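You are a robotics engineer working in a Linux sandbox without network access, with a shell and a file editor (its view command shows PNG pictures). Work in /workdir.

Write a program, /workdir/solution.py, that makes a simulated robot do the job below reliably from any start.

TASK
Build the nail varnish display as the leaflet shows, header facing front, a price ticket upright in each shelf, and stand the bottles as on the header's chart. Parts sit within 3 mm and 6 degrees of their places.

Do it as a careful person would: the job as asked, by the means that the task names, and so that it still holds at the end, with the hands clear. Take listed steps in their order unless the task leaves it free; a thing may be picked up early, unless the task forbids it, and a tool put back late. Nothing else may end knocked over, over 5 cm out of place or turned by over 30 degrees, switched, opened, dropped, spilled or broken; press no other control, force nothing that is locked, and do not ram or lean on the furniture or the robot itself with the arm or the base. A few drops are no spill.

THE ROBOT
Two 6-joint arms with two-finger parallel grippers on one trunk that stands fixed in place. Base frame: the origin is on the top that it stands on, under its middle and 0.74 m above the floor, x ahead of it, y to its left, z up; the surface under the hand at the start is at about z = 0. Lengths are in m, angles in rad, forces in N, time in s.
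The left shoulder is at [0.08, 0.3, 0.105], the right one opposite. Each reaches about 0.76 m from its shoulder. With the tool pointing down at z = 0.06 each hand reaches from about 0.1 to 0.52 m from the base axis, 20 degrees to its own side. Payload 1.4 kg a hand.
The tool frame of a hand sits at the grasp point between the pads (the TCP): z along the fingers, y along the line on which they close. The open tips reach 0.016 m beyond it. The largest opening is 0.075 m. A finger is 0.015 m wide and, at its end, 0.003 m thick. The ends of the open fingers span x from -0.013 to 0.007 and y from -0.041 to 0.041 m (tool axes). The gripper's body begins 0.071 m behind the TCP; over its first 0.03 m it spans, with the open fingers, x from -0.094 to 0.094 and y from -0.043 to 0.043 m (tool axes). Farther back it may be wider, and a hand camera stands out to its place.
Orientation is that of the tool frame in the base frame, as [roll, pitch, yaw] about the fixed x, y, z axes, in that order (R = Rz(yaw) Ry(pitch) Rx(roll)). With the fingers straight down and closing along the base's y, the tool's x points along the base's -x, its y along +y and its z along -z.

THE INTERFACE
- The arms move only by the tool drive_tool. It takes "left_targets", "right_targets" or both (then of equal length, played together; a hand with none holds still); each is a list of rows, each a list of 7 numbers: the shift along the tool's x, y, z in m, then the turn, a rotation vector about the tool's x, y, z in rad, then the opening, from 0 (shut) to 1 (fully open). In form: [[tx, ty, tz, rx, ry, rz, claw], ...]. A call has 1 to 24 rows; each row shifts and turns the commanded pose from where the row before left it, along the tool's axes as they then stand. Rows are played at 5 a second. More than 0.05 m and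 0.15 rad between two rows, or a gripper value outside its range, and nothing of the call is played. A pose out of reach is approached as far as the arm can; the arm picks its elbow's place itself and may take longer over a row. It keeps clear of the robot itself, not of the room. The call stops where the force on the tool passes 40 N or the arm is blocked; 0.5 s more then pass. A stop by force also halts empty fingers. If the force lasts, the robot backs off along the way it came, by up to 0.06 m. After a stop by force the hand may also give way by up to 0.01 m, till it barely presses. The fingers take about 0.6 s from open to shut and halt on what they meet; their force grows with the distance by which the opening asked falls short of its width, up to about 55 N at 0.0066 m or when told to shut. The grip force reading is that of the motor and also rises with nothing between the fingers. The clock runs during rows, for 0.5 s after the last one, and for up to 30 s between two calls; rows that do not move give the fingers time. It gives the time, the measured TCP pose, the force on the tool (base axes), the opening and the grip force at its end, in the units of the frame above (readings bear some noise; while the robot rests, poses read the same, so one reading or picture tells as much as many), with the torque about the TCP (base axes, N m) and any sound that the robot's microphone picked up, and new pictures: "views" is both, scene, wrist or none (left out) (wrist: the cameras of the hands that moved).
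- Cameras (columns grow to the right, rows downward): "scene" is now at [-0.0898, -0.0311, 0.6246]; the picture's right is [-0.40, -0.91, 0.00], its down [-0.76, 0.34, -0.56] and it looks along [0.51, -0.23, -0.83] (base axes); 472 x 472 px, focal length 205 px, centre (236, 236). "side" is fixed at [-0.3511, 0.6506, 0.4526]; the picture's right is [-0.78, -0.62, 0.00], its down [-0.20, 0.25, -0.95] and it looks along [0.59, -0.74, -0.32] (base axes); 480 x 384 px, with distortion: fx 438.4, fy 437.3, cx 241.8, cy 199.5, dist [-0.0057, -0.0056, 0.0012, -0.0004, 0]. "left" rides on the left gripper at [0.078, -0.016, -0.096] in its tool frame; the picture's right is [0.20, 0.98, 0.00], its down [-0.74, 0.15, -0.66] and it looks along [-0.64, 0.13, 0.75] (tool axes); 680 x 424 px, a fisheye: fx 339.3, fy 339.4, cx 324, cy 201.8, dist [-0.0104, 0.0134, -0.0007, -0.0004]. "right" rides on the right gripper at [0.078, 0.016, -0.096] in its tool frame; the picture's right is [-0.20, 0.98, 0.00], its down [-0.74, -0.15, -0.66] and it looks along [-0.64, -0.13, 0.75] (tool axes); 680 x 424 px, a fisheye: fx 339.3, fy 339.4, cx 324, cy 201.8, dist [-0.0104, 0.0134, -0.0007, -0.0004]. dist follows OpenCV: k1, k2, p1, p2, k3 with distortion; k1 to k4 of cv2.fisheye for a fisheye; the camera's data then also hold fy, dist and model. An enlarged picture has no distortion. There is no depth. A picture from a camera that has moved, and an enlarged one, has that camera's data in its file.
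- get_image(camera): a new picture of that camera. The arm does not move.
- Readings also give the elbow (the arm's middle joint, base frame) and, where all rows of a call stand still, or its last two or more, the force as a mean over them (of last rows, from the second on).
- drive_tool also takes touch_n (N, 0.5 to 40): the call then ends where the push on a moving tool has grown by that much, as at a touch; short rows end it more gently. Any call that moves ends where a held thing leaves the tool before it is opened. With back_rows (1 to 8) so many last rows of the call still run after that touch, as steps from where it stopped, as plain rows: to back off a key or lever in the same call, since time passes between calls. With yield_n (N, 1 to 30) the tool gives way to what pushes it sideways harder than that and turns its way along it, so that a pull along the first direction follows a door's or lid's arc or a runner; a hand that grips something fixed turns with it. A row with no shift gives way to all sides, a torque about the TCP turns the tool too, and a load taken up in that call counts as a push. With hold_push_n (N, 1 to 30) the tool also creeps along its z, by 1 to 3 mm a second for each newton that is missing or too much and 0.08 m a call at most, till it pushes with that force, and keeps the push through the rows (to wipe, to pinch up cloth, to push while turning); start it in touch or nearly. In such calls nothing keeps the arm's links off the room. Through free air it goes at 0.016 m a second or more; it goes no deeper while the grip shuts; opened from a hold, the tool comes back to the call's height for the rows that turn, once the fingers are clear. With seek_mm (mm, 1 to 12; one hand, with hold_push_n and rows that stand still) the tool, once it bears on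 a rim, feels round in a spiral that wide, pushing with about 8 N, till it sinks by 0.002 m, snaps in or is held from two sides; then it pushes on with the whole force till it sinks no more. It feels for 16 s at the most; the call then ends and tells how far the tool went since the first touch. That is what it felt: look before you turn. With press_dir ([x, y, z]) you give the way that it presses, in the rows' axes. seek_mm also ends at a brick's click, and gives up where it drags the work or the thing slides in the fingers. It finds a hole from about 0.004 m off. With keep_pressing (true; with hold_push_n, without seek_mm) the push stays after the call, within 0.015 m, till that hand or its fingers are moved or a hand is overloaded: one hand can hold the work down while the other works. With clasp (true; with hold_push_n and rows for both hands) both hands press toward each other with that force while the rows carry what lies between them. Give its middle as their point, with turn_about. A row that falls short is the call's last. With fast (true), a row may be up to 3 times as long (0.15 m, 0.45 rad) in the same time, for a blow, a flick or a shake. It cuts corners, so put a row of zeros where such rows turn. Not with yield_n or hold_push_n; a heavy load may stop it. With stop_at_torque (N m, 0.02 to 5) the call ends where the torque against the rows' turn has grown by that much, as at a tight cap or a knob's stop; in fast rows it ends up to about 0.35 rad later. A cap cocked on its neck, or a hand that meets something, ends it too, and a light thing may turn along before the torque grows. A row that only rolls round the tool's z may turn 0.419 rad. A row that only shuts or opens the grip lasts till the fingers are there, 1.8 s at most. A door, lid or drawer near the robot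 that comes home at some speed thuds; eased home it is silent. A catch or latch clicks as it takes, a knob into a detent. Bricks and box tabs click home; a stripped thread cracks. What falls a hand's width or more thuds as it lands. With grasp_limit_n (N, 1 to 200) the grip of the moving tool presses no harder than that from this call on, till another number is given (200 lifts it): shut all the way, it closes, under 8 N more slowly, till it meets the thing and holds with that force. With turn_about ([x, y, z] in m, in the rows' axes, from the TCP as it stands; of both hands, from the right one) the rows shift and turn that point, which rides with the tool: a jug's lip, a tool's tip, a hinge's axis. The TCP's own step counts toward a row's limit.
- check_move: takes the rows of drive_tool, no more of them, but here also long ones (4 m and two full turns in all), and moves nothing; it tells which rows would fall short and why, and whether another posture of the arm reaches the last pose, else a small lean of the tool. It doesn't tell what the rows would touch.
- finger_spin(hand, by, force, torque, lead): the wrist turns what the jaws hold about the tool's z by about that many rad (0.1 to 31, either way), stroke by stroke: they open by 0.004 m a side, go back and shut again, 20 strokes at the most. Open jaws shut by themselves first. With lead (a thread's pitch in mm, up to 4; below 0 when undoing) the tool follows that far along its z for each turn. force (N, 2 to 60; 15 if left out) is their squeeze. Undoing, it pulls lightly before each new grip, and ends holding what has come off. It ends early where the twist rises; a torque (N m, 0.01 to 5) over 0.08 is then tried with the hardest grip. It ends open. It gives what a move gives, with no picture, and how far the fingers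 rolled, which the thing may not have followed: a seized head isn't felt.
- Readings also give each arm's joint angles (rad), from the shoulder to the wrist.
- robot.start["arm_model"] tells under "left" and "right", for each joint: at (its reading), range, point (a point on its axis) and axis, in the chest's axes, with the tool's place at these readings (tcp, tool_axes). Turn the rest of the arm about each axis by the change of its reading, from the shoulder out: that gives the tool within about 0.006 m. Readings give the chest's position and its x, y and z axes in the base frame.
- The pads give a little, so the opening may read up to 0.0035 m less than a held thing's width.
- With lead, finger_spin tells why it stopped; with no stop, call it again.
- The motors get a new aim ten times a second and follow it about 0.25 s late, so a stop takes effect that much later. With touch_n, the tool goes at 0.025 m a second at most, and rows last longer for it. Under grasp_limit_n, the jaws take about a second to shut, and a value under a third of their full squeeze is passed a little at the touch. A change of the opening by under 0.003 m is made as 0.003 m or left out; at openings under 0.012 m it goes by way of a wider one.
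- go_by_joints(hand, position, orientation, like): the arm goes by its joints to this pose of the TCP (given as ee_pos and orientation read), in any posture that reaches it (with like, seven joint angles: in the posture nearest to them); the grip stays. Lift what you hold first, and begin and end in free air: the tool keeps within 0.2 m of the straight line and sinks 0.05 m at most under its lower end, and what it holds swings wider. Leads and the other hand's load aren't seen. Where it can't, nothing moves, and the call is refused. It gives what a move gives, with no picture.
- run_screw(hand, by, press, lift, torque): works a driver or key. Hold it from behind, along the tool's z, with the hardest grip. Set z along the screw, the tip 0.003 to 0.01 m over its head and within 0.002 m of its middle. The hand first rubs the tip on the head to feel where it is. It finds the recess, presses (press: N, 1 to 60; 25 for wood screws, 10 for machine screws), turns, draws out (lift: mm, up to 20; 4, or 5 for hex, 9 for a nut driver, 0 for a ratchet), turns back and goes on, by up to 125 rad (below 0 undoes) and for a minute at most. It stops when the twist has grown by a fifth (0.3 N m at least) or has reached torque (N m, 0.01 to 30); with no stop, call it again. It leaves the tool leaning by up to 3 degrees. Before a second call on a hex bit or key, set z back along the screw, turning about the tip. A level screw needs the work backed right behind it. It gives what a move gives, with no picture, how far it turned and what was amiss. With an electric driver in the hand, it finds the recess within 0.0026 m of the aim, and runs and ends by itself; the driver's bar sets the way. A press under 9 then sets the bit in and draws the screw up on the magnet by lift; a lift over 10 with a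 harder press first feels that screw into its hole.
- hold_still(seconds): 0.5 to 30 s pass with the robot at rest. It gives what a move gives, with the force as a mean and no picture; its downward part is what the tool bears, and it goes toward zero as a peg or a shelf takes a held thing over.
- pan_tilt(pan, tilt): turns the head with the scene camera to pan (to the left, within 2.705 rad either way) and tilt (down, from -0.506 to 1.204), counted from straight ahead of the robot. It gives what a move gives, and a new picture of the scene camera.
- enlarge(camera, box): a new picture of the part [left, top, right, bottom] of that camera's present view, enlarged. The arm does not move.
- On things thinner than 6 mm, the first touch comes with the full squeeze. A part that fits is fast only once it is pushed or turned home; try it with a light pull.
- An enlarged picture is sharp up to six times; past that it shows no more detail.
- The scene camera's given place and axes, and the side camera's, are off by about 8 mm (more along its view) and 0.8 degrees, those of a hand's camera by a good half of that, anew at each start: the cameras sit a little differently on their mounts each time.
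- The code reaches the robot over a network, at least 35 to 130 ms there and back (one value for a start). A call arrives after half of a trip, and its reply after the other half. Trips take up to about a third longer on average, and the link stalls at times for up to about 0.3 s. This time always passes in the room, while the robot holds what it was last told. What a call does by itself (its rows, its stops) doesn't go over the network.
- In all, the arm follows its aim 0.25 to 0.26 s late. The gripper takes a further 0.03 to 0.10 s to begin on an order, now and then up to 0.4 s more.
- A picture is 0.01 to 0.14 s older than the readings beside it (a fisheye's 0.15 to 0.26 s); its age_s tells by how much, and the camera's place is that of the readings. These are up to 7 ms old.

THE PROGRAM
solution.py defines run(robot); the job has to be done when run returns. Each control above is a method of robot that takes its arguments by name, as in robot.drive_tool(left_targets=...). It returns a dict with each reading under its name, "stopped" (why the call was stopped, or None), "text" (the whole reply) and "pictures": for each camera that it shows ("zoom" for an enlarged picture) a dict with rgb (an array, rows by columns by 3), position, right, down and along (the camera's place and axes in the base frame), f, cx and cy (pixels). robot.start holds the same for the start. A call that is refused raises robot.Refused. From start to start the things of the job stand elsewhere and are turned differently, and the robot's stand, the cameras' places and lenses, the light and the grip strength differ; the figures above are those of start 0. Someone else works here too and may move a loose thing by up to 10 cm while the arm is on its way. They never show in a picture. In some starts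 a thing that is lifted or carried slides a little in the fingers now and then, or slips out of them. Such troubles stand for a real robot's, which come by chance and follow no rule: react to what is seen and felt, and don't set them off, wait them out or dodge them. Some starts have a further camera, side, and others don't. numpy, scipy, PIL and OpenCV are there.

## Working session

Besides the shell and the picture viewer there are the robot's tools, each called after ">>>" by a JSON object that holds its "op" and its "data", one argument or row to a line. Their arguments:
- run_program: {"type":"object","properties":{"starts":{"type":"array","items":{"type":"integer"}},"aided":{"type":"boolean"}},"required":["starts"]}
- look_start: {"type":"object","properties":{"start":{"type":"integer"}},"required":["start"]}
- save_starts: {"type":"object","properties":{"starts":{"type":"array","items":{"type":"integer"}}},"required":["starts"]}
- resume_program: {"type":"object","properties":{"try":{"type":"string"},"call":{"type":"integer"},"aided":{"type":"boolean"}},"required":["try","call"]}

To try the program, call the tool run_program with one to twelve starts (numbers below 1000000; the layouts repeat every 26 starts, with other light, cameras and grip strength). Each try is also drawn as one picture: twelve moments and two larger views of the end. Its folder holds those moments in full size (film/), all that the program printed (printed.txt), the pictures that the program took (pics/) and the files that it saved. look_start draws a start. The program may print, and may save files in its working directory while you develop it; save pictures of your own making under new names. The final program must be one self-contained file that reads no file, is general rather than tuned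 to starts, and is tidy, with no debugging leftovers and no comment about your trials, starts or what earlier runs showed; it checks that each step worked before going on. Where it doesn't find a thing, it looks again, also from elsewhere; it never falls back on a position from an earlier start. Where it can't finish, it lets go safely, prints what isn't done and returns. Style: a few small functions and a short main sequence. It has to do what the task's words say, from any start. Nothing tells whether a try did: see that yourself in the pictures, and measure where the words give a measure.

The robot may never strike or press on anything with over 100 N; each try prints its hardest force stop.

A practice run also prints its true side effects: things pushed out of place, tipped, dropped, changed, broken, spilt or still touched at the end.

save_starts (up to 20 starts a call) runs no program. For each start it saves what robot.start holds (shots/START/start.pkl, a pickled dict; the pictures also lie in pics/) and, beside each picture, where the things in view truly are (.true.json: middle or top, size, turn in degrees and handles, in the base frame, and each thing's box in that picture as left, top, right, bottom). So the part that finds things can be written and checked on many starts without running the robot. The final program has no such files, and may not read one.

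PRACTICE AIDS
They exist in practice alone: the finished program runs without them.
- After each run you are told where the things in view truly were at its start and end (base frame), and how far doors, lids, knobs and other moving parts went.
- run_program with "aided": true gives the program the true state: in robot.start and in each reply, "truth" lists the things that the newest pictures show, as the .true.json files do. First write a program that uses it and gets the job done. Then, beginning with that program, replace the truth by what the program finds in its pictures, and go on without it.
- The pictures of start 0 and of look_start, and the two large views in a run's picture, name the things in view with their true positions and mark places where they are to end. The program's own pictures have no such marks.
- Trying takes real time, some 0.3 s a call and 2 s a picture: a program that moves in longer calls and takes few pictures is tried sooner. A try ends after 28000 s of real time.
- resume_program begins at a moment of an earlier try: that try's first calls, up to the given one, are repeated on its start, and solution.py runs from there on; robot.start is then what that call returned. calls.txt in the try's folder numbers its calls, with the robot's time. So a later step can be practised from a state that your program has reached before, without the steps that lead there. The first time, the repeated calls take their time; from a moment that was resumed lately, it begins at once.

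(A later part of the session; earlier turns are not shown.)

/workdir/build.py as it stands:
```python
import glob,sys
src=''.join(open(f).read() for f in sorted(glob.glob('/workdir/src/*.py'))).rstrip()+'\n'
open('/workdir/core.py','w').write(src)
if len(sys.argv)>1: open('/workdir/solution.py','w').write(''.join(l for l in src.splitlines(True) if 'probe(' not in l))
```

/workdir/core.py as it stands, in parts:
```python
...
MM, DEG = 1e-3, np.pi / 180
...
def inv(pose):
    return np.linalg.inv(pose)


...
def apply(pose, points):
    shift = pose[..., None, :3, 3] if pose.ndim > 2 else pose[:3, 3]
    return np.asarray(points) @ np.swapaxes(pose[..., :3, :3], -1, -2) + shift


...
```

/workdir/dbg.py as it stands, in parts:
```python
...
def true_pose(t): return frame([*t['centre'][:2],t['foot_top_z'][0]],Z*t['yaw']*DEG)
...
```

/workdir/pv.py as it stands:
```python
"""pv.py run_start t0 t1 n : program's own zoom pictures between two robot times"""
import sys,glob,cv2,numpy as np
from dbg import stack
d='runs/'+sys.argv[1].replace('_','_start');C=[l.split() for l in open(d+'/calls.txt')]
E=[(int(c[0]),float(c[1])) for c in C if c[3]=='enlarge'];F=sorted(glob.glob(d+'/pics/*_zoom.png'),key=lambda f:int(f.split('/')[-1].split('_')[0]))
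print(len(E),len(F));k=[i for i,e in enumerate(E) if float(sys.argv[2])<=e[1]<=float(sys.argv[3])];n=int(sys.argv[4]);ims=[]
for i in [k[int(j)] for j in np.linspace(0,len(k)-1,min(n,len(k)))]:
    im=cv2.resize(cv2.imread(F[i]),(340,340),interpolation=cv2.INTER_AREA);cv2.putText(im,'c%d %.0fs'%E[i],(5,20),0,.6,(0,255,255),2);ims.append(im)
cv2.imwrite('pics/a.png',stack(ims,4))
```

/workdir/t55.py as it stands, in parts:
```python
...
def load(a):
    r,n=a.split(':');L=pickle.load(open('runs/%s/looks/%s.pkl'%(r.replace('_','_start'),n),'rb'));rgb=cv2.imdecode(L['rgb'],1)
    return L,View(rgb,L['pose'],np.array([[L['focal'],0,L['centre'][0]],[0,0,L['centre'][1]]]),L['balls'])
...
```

View /workdir/pics/a.png

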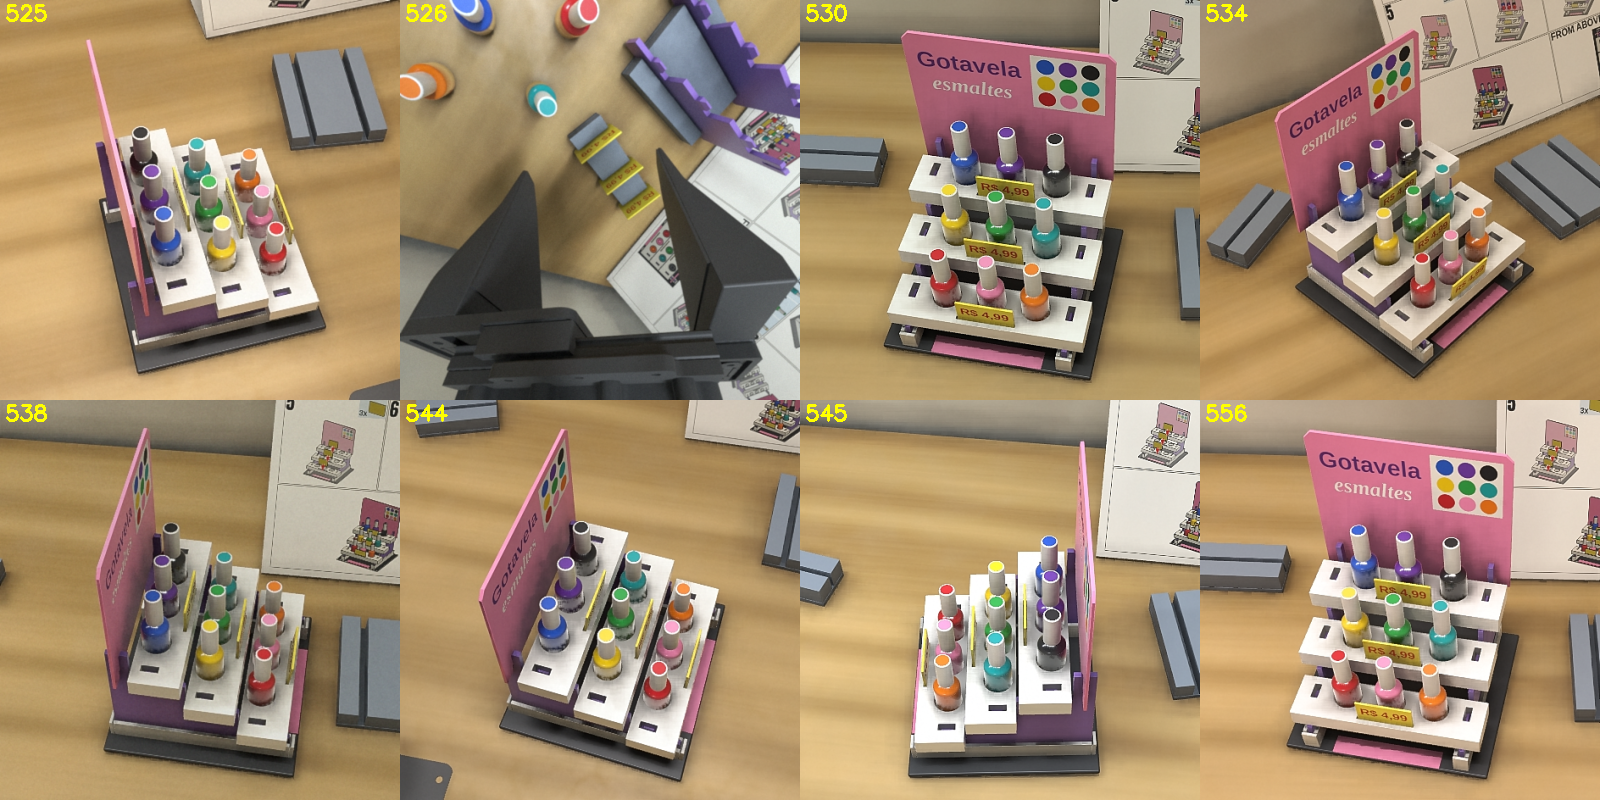

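View /workdir/runs/052_start526/film.png

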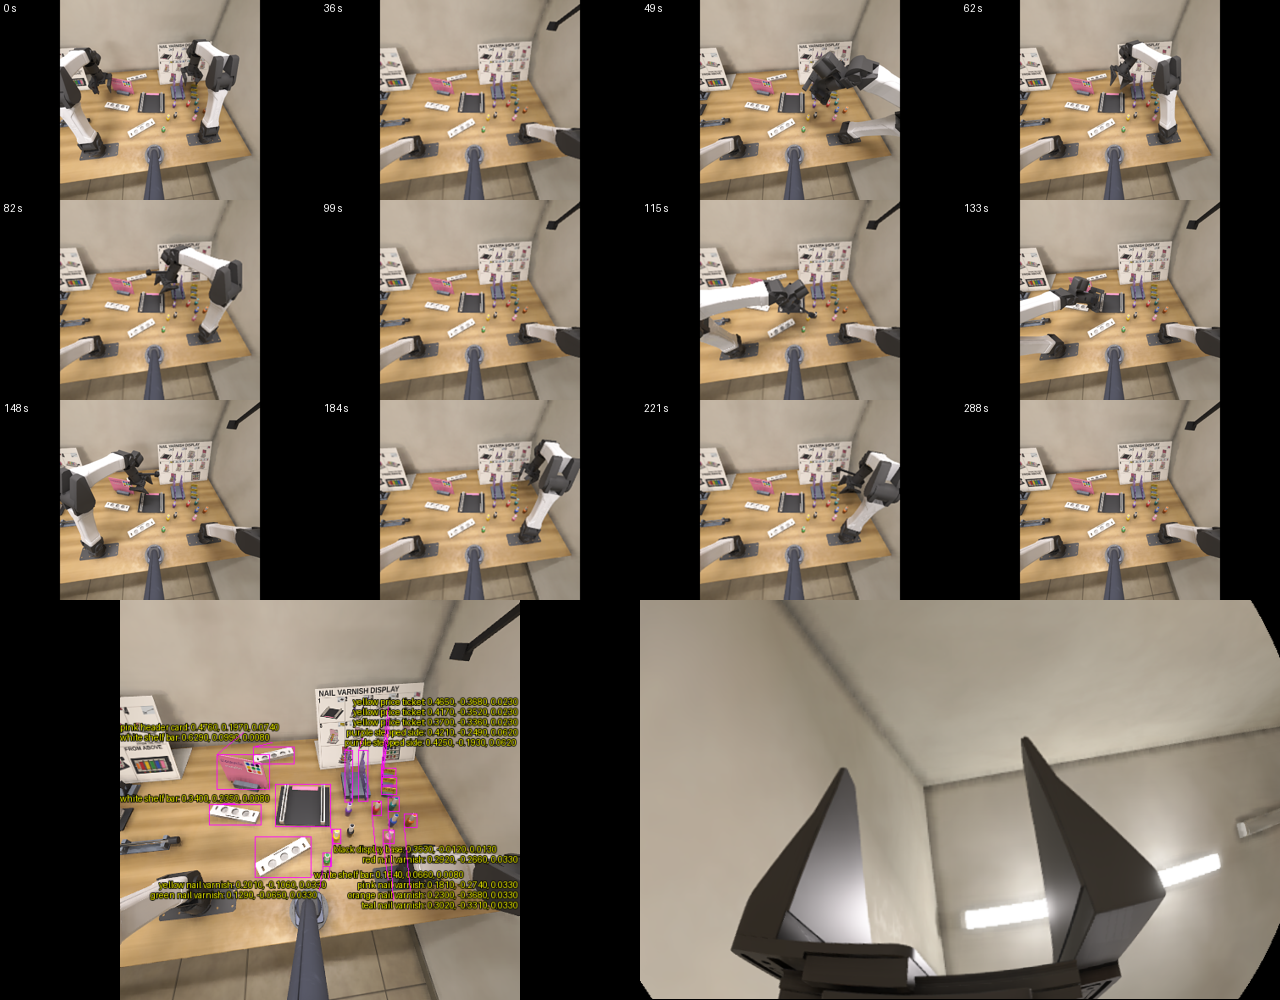

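```bash
cd /workdir && cat > t76.py <<'E'
from dbg import *
first=1
for d in sorted(glob.glob('runs/04[3-9]*')+glob.glob('runs/050*')):
    F=sorted(glob.glob(d+'/looks/*.pkl'));seq=[];base=None;tk={}
    for f in F[45:]:
        p=pickle.load(open(f,'rb'));T=p.get('truth') or []
        for t in T:
            if 'base' in t['name']: base=t
        for t in T:
            if 'header' in t['name'] and base and abs(t['centre'][2]-.159)<.003 and not any(k=='header' and ld for k,_,_,_,ld in p['fits']):
                if first: print(t);first=0
                o=apply(inv(true_pose(base)),np.array(t['centre']))/MM;s='%.1f,%.1f'%(o[0],o[1]-69.5)
                if abs(o[1]-69.5)<10 and (not seq or abs(o[1]-last)>.9): seq.append((os.path.basename(f)[:-4],s));last=o[1]
    if seq: print(d[5:],seq)
E
python3 t76.py
```

```text
{'name': 'pink header card', 'centre': [0.448, -0.124, 0.159], 'size': [0.172, 0.003, 0.135], 'yaw': -88.0, 'tilt': 0, 'foot_top_z': [0.091, 0.226]}
044_start215 [('069', '0.4,-0.5'), ('096', '0.4,0.5')]
044_start217 [('068', '-0.2,-0.5'), ('132', '-0.2,0.5')]
044_start219 [('066', '0.4,0.5')]
044_start220 [('063', '0.1,1.3'), ('070', '-0.2,2.3'), ('139', '-0.4,3.3'), ('147', '-0.2,2.3'), ('148', '-0.4,3.3'), ('154', '-0.2,2.3')]
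044_start223 [('110', '0.4,-2.7')]
044_start224 [('066', '1.0,0.5')]
044_start225 [('071g', '-1.6,1.1'), ('072', '-0.7,-0.0')]
045_start236 [('065g', '2.0,0.5')]
045_start240 [('089', '1.0,-1.0')]
045_start242 [('067', '-0.5,0.1')]
045_start252 [('063g', '-1.4,0.5'), ('064', '-0.5,1.5'), ('069', '3.5,2.7')]
045_start253 [('065', '-0.8,-0.5'), ('071', '-0.8,0.5')]
045_start254 [('089', '-0.9,0.3')]
045_start256 [('076', '-0.3,-2.3')]
045_start257 [('070g', '-0.4,1.9'), ('071', '0.4,0.7'), ('138', '0.2,-0.3')]
047_start238 [('064', '0.7,2.5'), ('099', '0.7,3.5')]
047_start239 [('228g', '-1.0,1.6'), ('229', '0.1,0.7')]
047_start241 [('084', '0.4,0.5'), ('125', '0.5,1.5'), ('126', '1.4,0.5')]
047_start255 [('090g', '-1.6,0.6'), ('097', '0.5,2.5'), ('107', '2.5,3.5'), ('170', '0.5,2.5')]
047_start259 [('207g', '3.4,-1.6'), ('209g', '3.4,-0.6'), ('210', '0.4,0.5'), ('217', '-1.5,1.6')]
047_start270 [('079', '0.9,1.5'), ('087', '0.7,2.5'), ('093', '0.2,-0.6'), ('111', '0.1,0.4'), ('115', '0.2,-0.6'), ('139', '1.1,0.5')]
047_start285 [('195g', '0.8,-0.4')]
048_start239 [('061g', '0.7,-0.0')]
048_start248 [('077', '-1.0,-2.1'), ('138', '-0.9,1.1')]
048_start259 [('084g', '1.3,-1.2'), ('085', '1.0,-2.1'), ('104', '-0.3,0.4')]
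048_start277 [('076g', '0.4,0.8'), ('077', '0.3,-0.1')]
048_start281 [('068', '-0.2,-2.8')]
048_start291 [('062g', '3.1,1.6'), ('085', '-1.1,3.1')]
048_start311 [('077g', '0.8,-0.5')]
049_start262 [('065g', '2.0,0.3')]
049_start321 [('065', '0.8,-0.5')]
049_start323 [('083', '0.4,0.5'), ('141', '0.4,-0.5')]
049_start324 [('087', '0.5,-0.6'), ('133', '0.3,0.4')]
049_start325 [('061', '-1.0,0.5')]
049_start327 [('082', '1.4,-2.9'), ('125', '0.6,-1.8'), ('126', '0.4,-2.7'), ('134', '0.6,-1.8'), ('151', '0.4,-2.7')]
049_start328 [('063', '-1.2,0.5')]
049_start334 [('087', '-0.1,0.7'), ('124', '-0.2,-0.3'), ('167', '-1.1,0.7')]
050_start312 [('075', '-2.0,-2.4'), ('129', '-1.6,0.7')]
050_start313 [('068g', '2.5,1.5'), ('069', '0.4,0.5')]
050_start315 [('086', '-0.6,-0.4'), ('127', '1.3,0.7')]
050_start318 [('086', '-1.0,-1.0'), ('111', '-1.4,-0.1'), ('129', '-1.0,-1.0'), ('136', '-1.4,-0.1'), ('137', '-1.0,-1.0'), ('150', '-1.4,-0.1'), ('151', '-1.0,-1.0'), ('176', '-1.4,-0.1'), ('177', '-1.0,-1.0')]
050_start320 [('080', '0.5,-0.0')]
050_start322 [('067', '0.1,0.4')]
050_start330 [('065g', '-0.5,1.5'), ('066', '0.6,0.6')]
050_start332 [('097', '-1.2,0.1')]
```

```bash
cd /workdir && printf 'import sys\nsys.path.insert(0,"/workdir")\nfrom dev import *\ndef run(robot):\n    S["steps"]=-1\n    dev_run(robot)\n' > solution.py
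```

```text
(no output)
```

>>> {"op": "run_program", "data": {
  "starts": [526,552],
  "aided": true
}}

```text
start 526: the program ran to its end; ended at 158 s after 125 calls; force stops 0; side effects: none; picture: runs/053_start526/film.png
truly, at the start (base frame, m): black display base middle [0.353, -0.012, 0.013], turned 82.0 degrees; purple stepped side middle [0.425, -0.193, 0.062], turned -94.0 degrees; purple stepped side middle [0.421, -0.249, 0.062], turned -94.0 degrees; white shelf bar middle [0.164, 0.066, 0.008], turned 115.0 degrees; white shelf bar middle [0.34, 0.235, 0.008], turned -108.0 degrees; white shelf bar middle [0.629, 0.099, 0.008], turned 104.0 degrees; pink header card middle [0.476, 0.197, 0.074], turned -111.0 degrees; yellow price ticket middle [0.37, -0.336, 0.023], turned -108.0 degrees; yellow price ticket middle [0.417, -0.352, 0.023], turned -108.0 degrees; yellow price ticket middle [0.465, -0.368, 0.023], turned -108.0 degrees; red nail varnish middle [0.292, -0.266, 0.033], turned 167.0 degrees; pink nail varnish middle [0.181, -0.274, 0.033], turned -73.0 degrees; orange nail varnish middle [0.23, -0.368, 0.033], turned -64.0 degrees; yellow nail varnish middle [0.201, -0.106, 0.033], turned -107.0 degrees; green nail varnish middle [0.129, -0.065, 0.033], turned -113.0 degrees; teal nail varnish middle [0.302, -0.331, 0.033], turned -102.0 degrees
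truly, at the end (base frame, m): black display base middle [0.353, -0.012, 0.013], turned 82.0 degrees; purple stepped side middle [0.425, -0.193, 0.062], turned -94.0 degrees; purple stepped side middle [0.421, -0.249, 0.062], turned -94.0 degrees; white shelf bar middle [0.164, 0.066, 0.008], turned 115.0 degrees; white shelf bar middle [0.34, 0.235, 0.008], turned -108.0 degrees; white shelf bar middle [0.629, 0.099, 0.008], turned 104.0 degrees; pink header card middle [0.476, 0.197, 0.074], turned -111.0 degrees; yellow price ticket middle [0.37, -0.336, 0.023], turned -108.0 degrees; yellow price ticket middle [0.417, -0.352, 0.023], turned -108.0 degrees; yellow price ticket middle [0.465, -0.368, 0.023], turned -108.0 degrees; red nail varnish middle [0.292, -0.266, 0.033], turned 167.0 degrees; pink nail varnish middle [0.181, -0.274, 0.033], turned -73.0 degrees; orange nail varnish middle [0.23, -0.368, 0.033], turned -64.0 degrees; yellow nail varnish middle [0.201, -0.106, 0.033], turned -107.0 degrees; green nail varnish middle [0.129, -0.065, 0.033], turned -113.0 degrees; teal nail varnish middle [0.302, -0.331, 0.033], turned -102.0 degrees

start 552: the program ran to its end; ended at 183 s after 138 calls; force stops 0; side effects: none; picture: runs/053_start552/film.png
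truly, at the start (base frame, m): black display base middle [0.353, -0.012, 0.013], turned 82.0 degrees; purple stepped side middle [0.425, -0.193, 0.062], turned -94.0 degrees; purple stepped side middle [0.421, -0.249, 0.062], turned -94.0 degrees; white shelf bar middle [0.164, 0.066, 0.008], turned 115.0 degrees; white shelf bar middle [0.34, 0.235, 0.008], turned -108.0 degrees; white shelf bar middle [0.629, 0.099, 0.008], turned 104.0 degrees; pink header card middle [0.476, 0.197, 0.074], turned -111.0 degrees; yellow price ticket middle [0.37, -0.336, 0.023], turned -108.0 degrees; yellow price ticket middle [0.417, -0.352, 0.023], turned -108.0 degrees; yellow price ticket middle [0.465, -0.368, 0.023], turned -108.0 degrees; red nail varnish middle [0.292, -0.266, 0.033], turned 167.0 degrees; pink nail varnish middle [0.181, -0.274, 0.033], turned -73.0 degrees; orange nail varnish middle [0.23, -0.368, 0.033], turned -64.0 degrees; yellow nail varnish middle [0.201, -0.106, 0.033], turned -107.0 degrees; green nail varnish middle [0.129, -0.065, 0.033], turned -113.0 degrees; teal nail varnish middle [0.302, -0.331, 0.033], turned -102.0 degrees
truly, at the end (base frame, m): black display base middle [0.353, -0.012, 0.013], turned 82.0 degrees; purple stepped side middle [0.425, -0.193, 0.062], turned -94.0 degrees; purple stepped side middle [0.421, -0.249, 0.062], turned -94.0 degrees; white shelf bar middle [0.164, 0.066, 0.008], turned 115.0 degrees; white shelf bar middle [0.34, 0.235, 0.008], turned -108.0 degrees; white shelf bar middle [0.629, 0.099, 0.008], turned 104.0 degrees; pink header card middle [0.476, 0.197, 0.074], turned -111.0 degrees; yellow price ticket middle [0.37, -0.336, 0.023], turned -108.0 degrees; yellow price ticket middle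 [0.417, -0.352, 0.023], turned -108.0 degrees; yellow price ticket middle [0.465, -0.368, 0.023], turned -108.0 degrees; red nail varnish middle [0.292, -0.266, 0.033], turned 167.0 degrees; pink nail varnish middle [0.181, -0.274, 0.033], turned -73.0 degrees; orange nail varnish middle [0.23, -0.368, 0.033], turned -64.0 degrees; yellow nail varnish middle [0.201, -0.106, 0.033], turned -107.0 degrees; green nail varnish middle [0.129, -0.065, 0.033], turned -113.0 degrees; teal nail varnish middle [0.302, -0.331, 0.033], turned -102.0 degrees
```

```bash
cd /workdir && python3 build.py x; cat runs/053_start526/log.txt | cut -c1-220; ls runs/053_start5*/w*.pkl; python3 pv.py 052_526 159 260 20
```

```text
  23   13 c19 survey missing ['side']
  33   32 c24 look 002 right ba:0.75/0.95 
  39   40 c31 look 003 right ba:0.66/0.95 
  42   44 c36 look 004 right ba:0.66/0.97 
  46   49 c41 look 005 right ba:0.77/0.88 
  51   53 c46 look 006 right ba:0.78/0.99 bo:0.22/0.87 LOST bottle
  59   61 c51 look 007 right ba:0.64/1.00 
  66   66 c56 look 008 right ba:0.68/0.90 
  73   73 c61 look 009 right ba:0.80/0.85 
  80   85 c68 look 010 left ba:0.76/1.00 
  86   94 c75 look 011 left ba:0.76/0.99 
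  89   98 c80 look 012 left ba:0.78/0.82 
  93  102 c85 look 013 left ba:0.77/0.75 
  99  106 c90 look 014 left ba:0.78/0.85 
 107  111 c95 look 015 left ba:0.76/1.00 
 115  120 c100 look 016 left ba:0.76/0.74 bo:0.42/1.00 
 119  126 c105 look 017 left ba:0.81/0.77 
 124  132 c108 look 018 left ba:0.68/0.07 
 130  143 c113 look 019 right  
 133  146 c116 look 020 right ti:0.28/0.68 
 137  152 c119 look 021 right  
 140  155 c122 look 022 right ba:0.87/0.08 
 143  158 c125 look 023 right ba:0.66/0.28 
 147  158 c125 err ba(0,8) si(-0,6) si(0,5) sh(-0,8) sh(2,9) sh(2,9) he(1,10) ti(-3,7) ti(-1,6) ti(-5,13) bo(-1,7) bo(-2,8) bo(-2,7) bo(0,8) bo(-0,7) bo(-1,7)
 147  158 c125 scene error -1.0 0.1 11.7 -0.6 -0.3 0.0
 147  158 c125 CHECKPOINT
runs/053_start526/w125.pkl
runs/053_start552/w138.pkl
60 60
```

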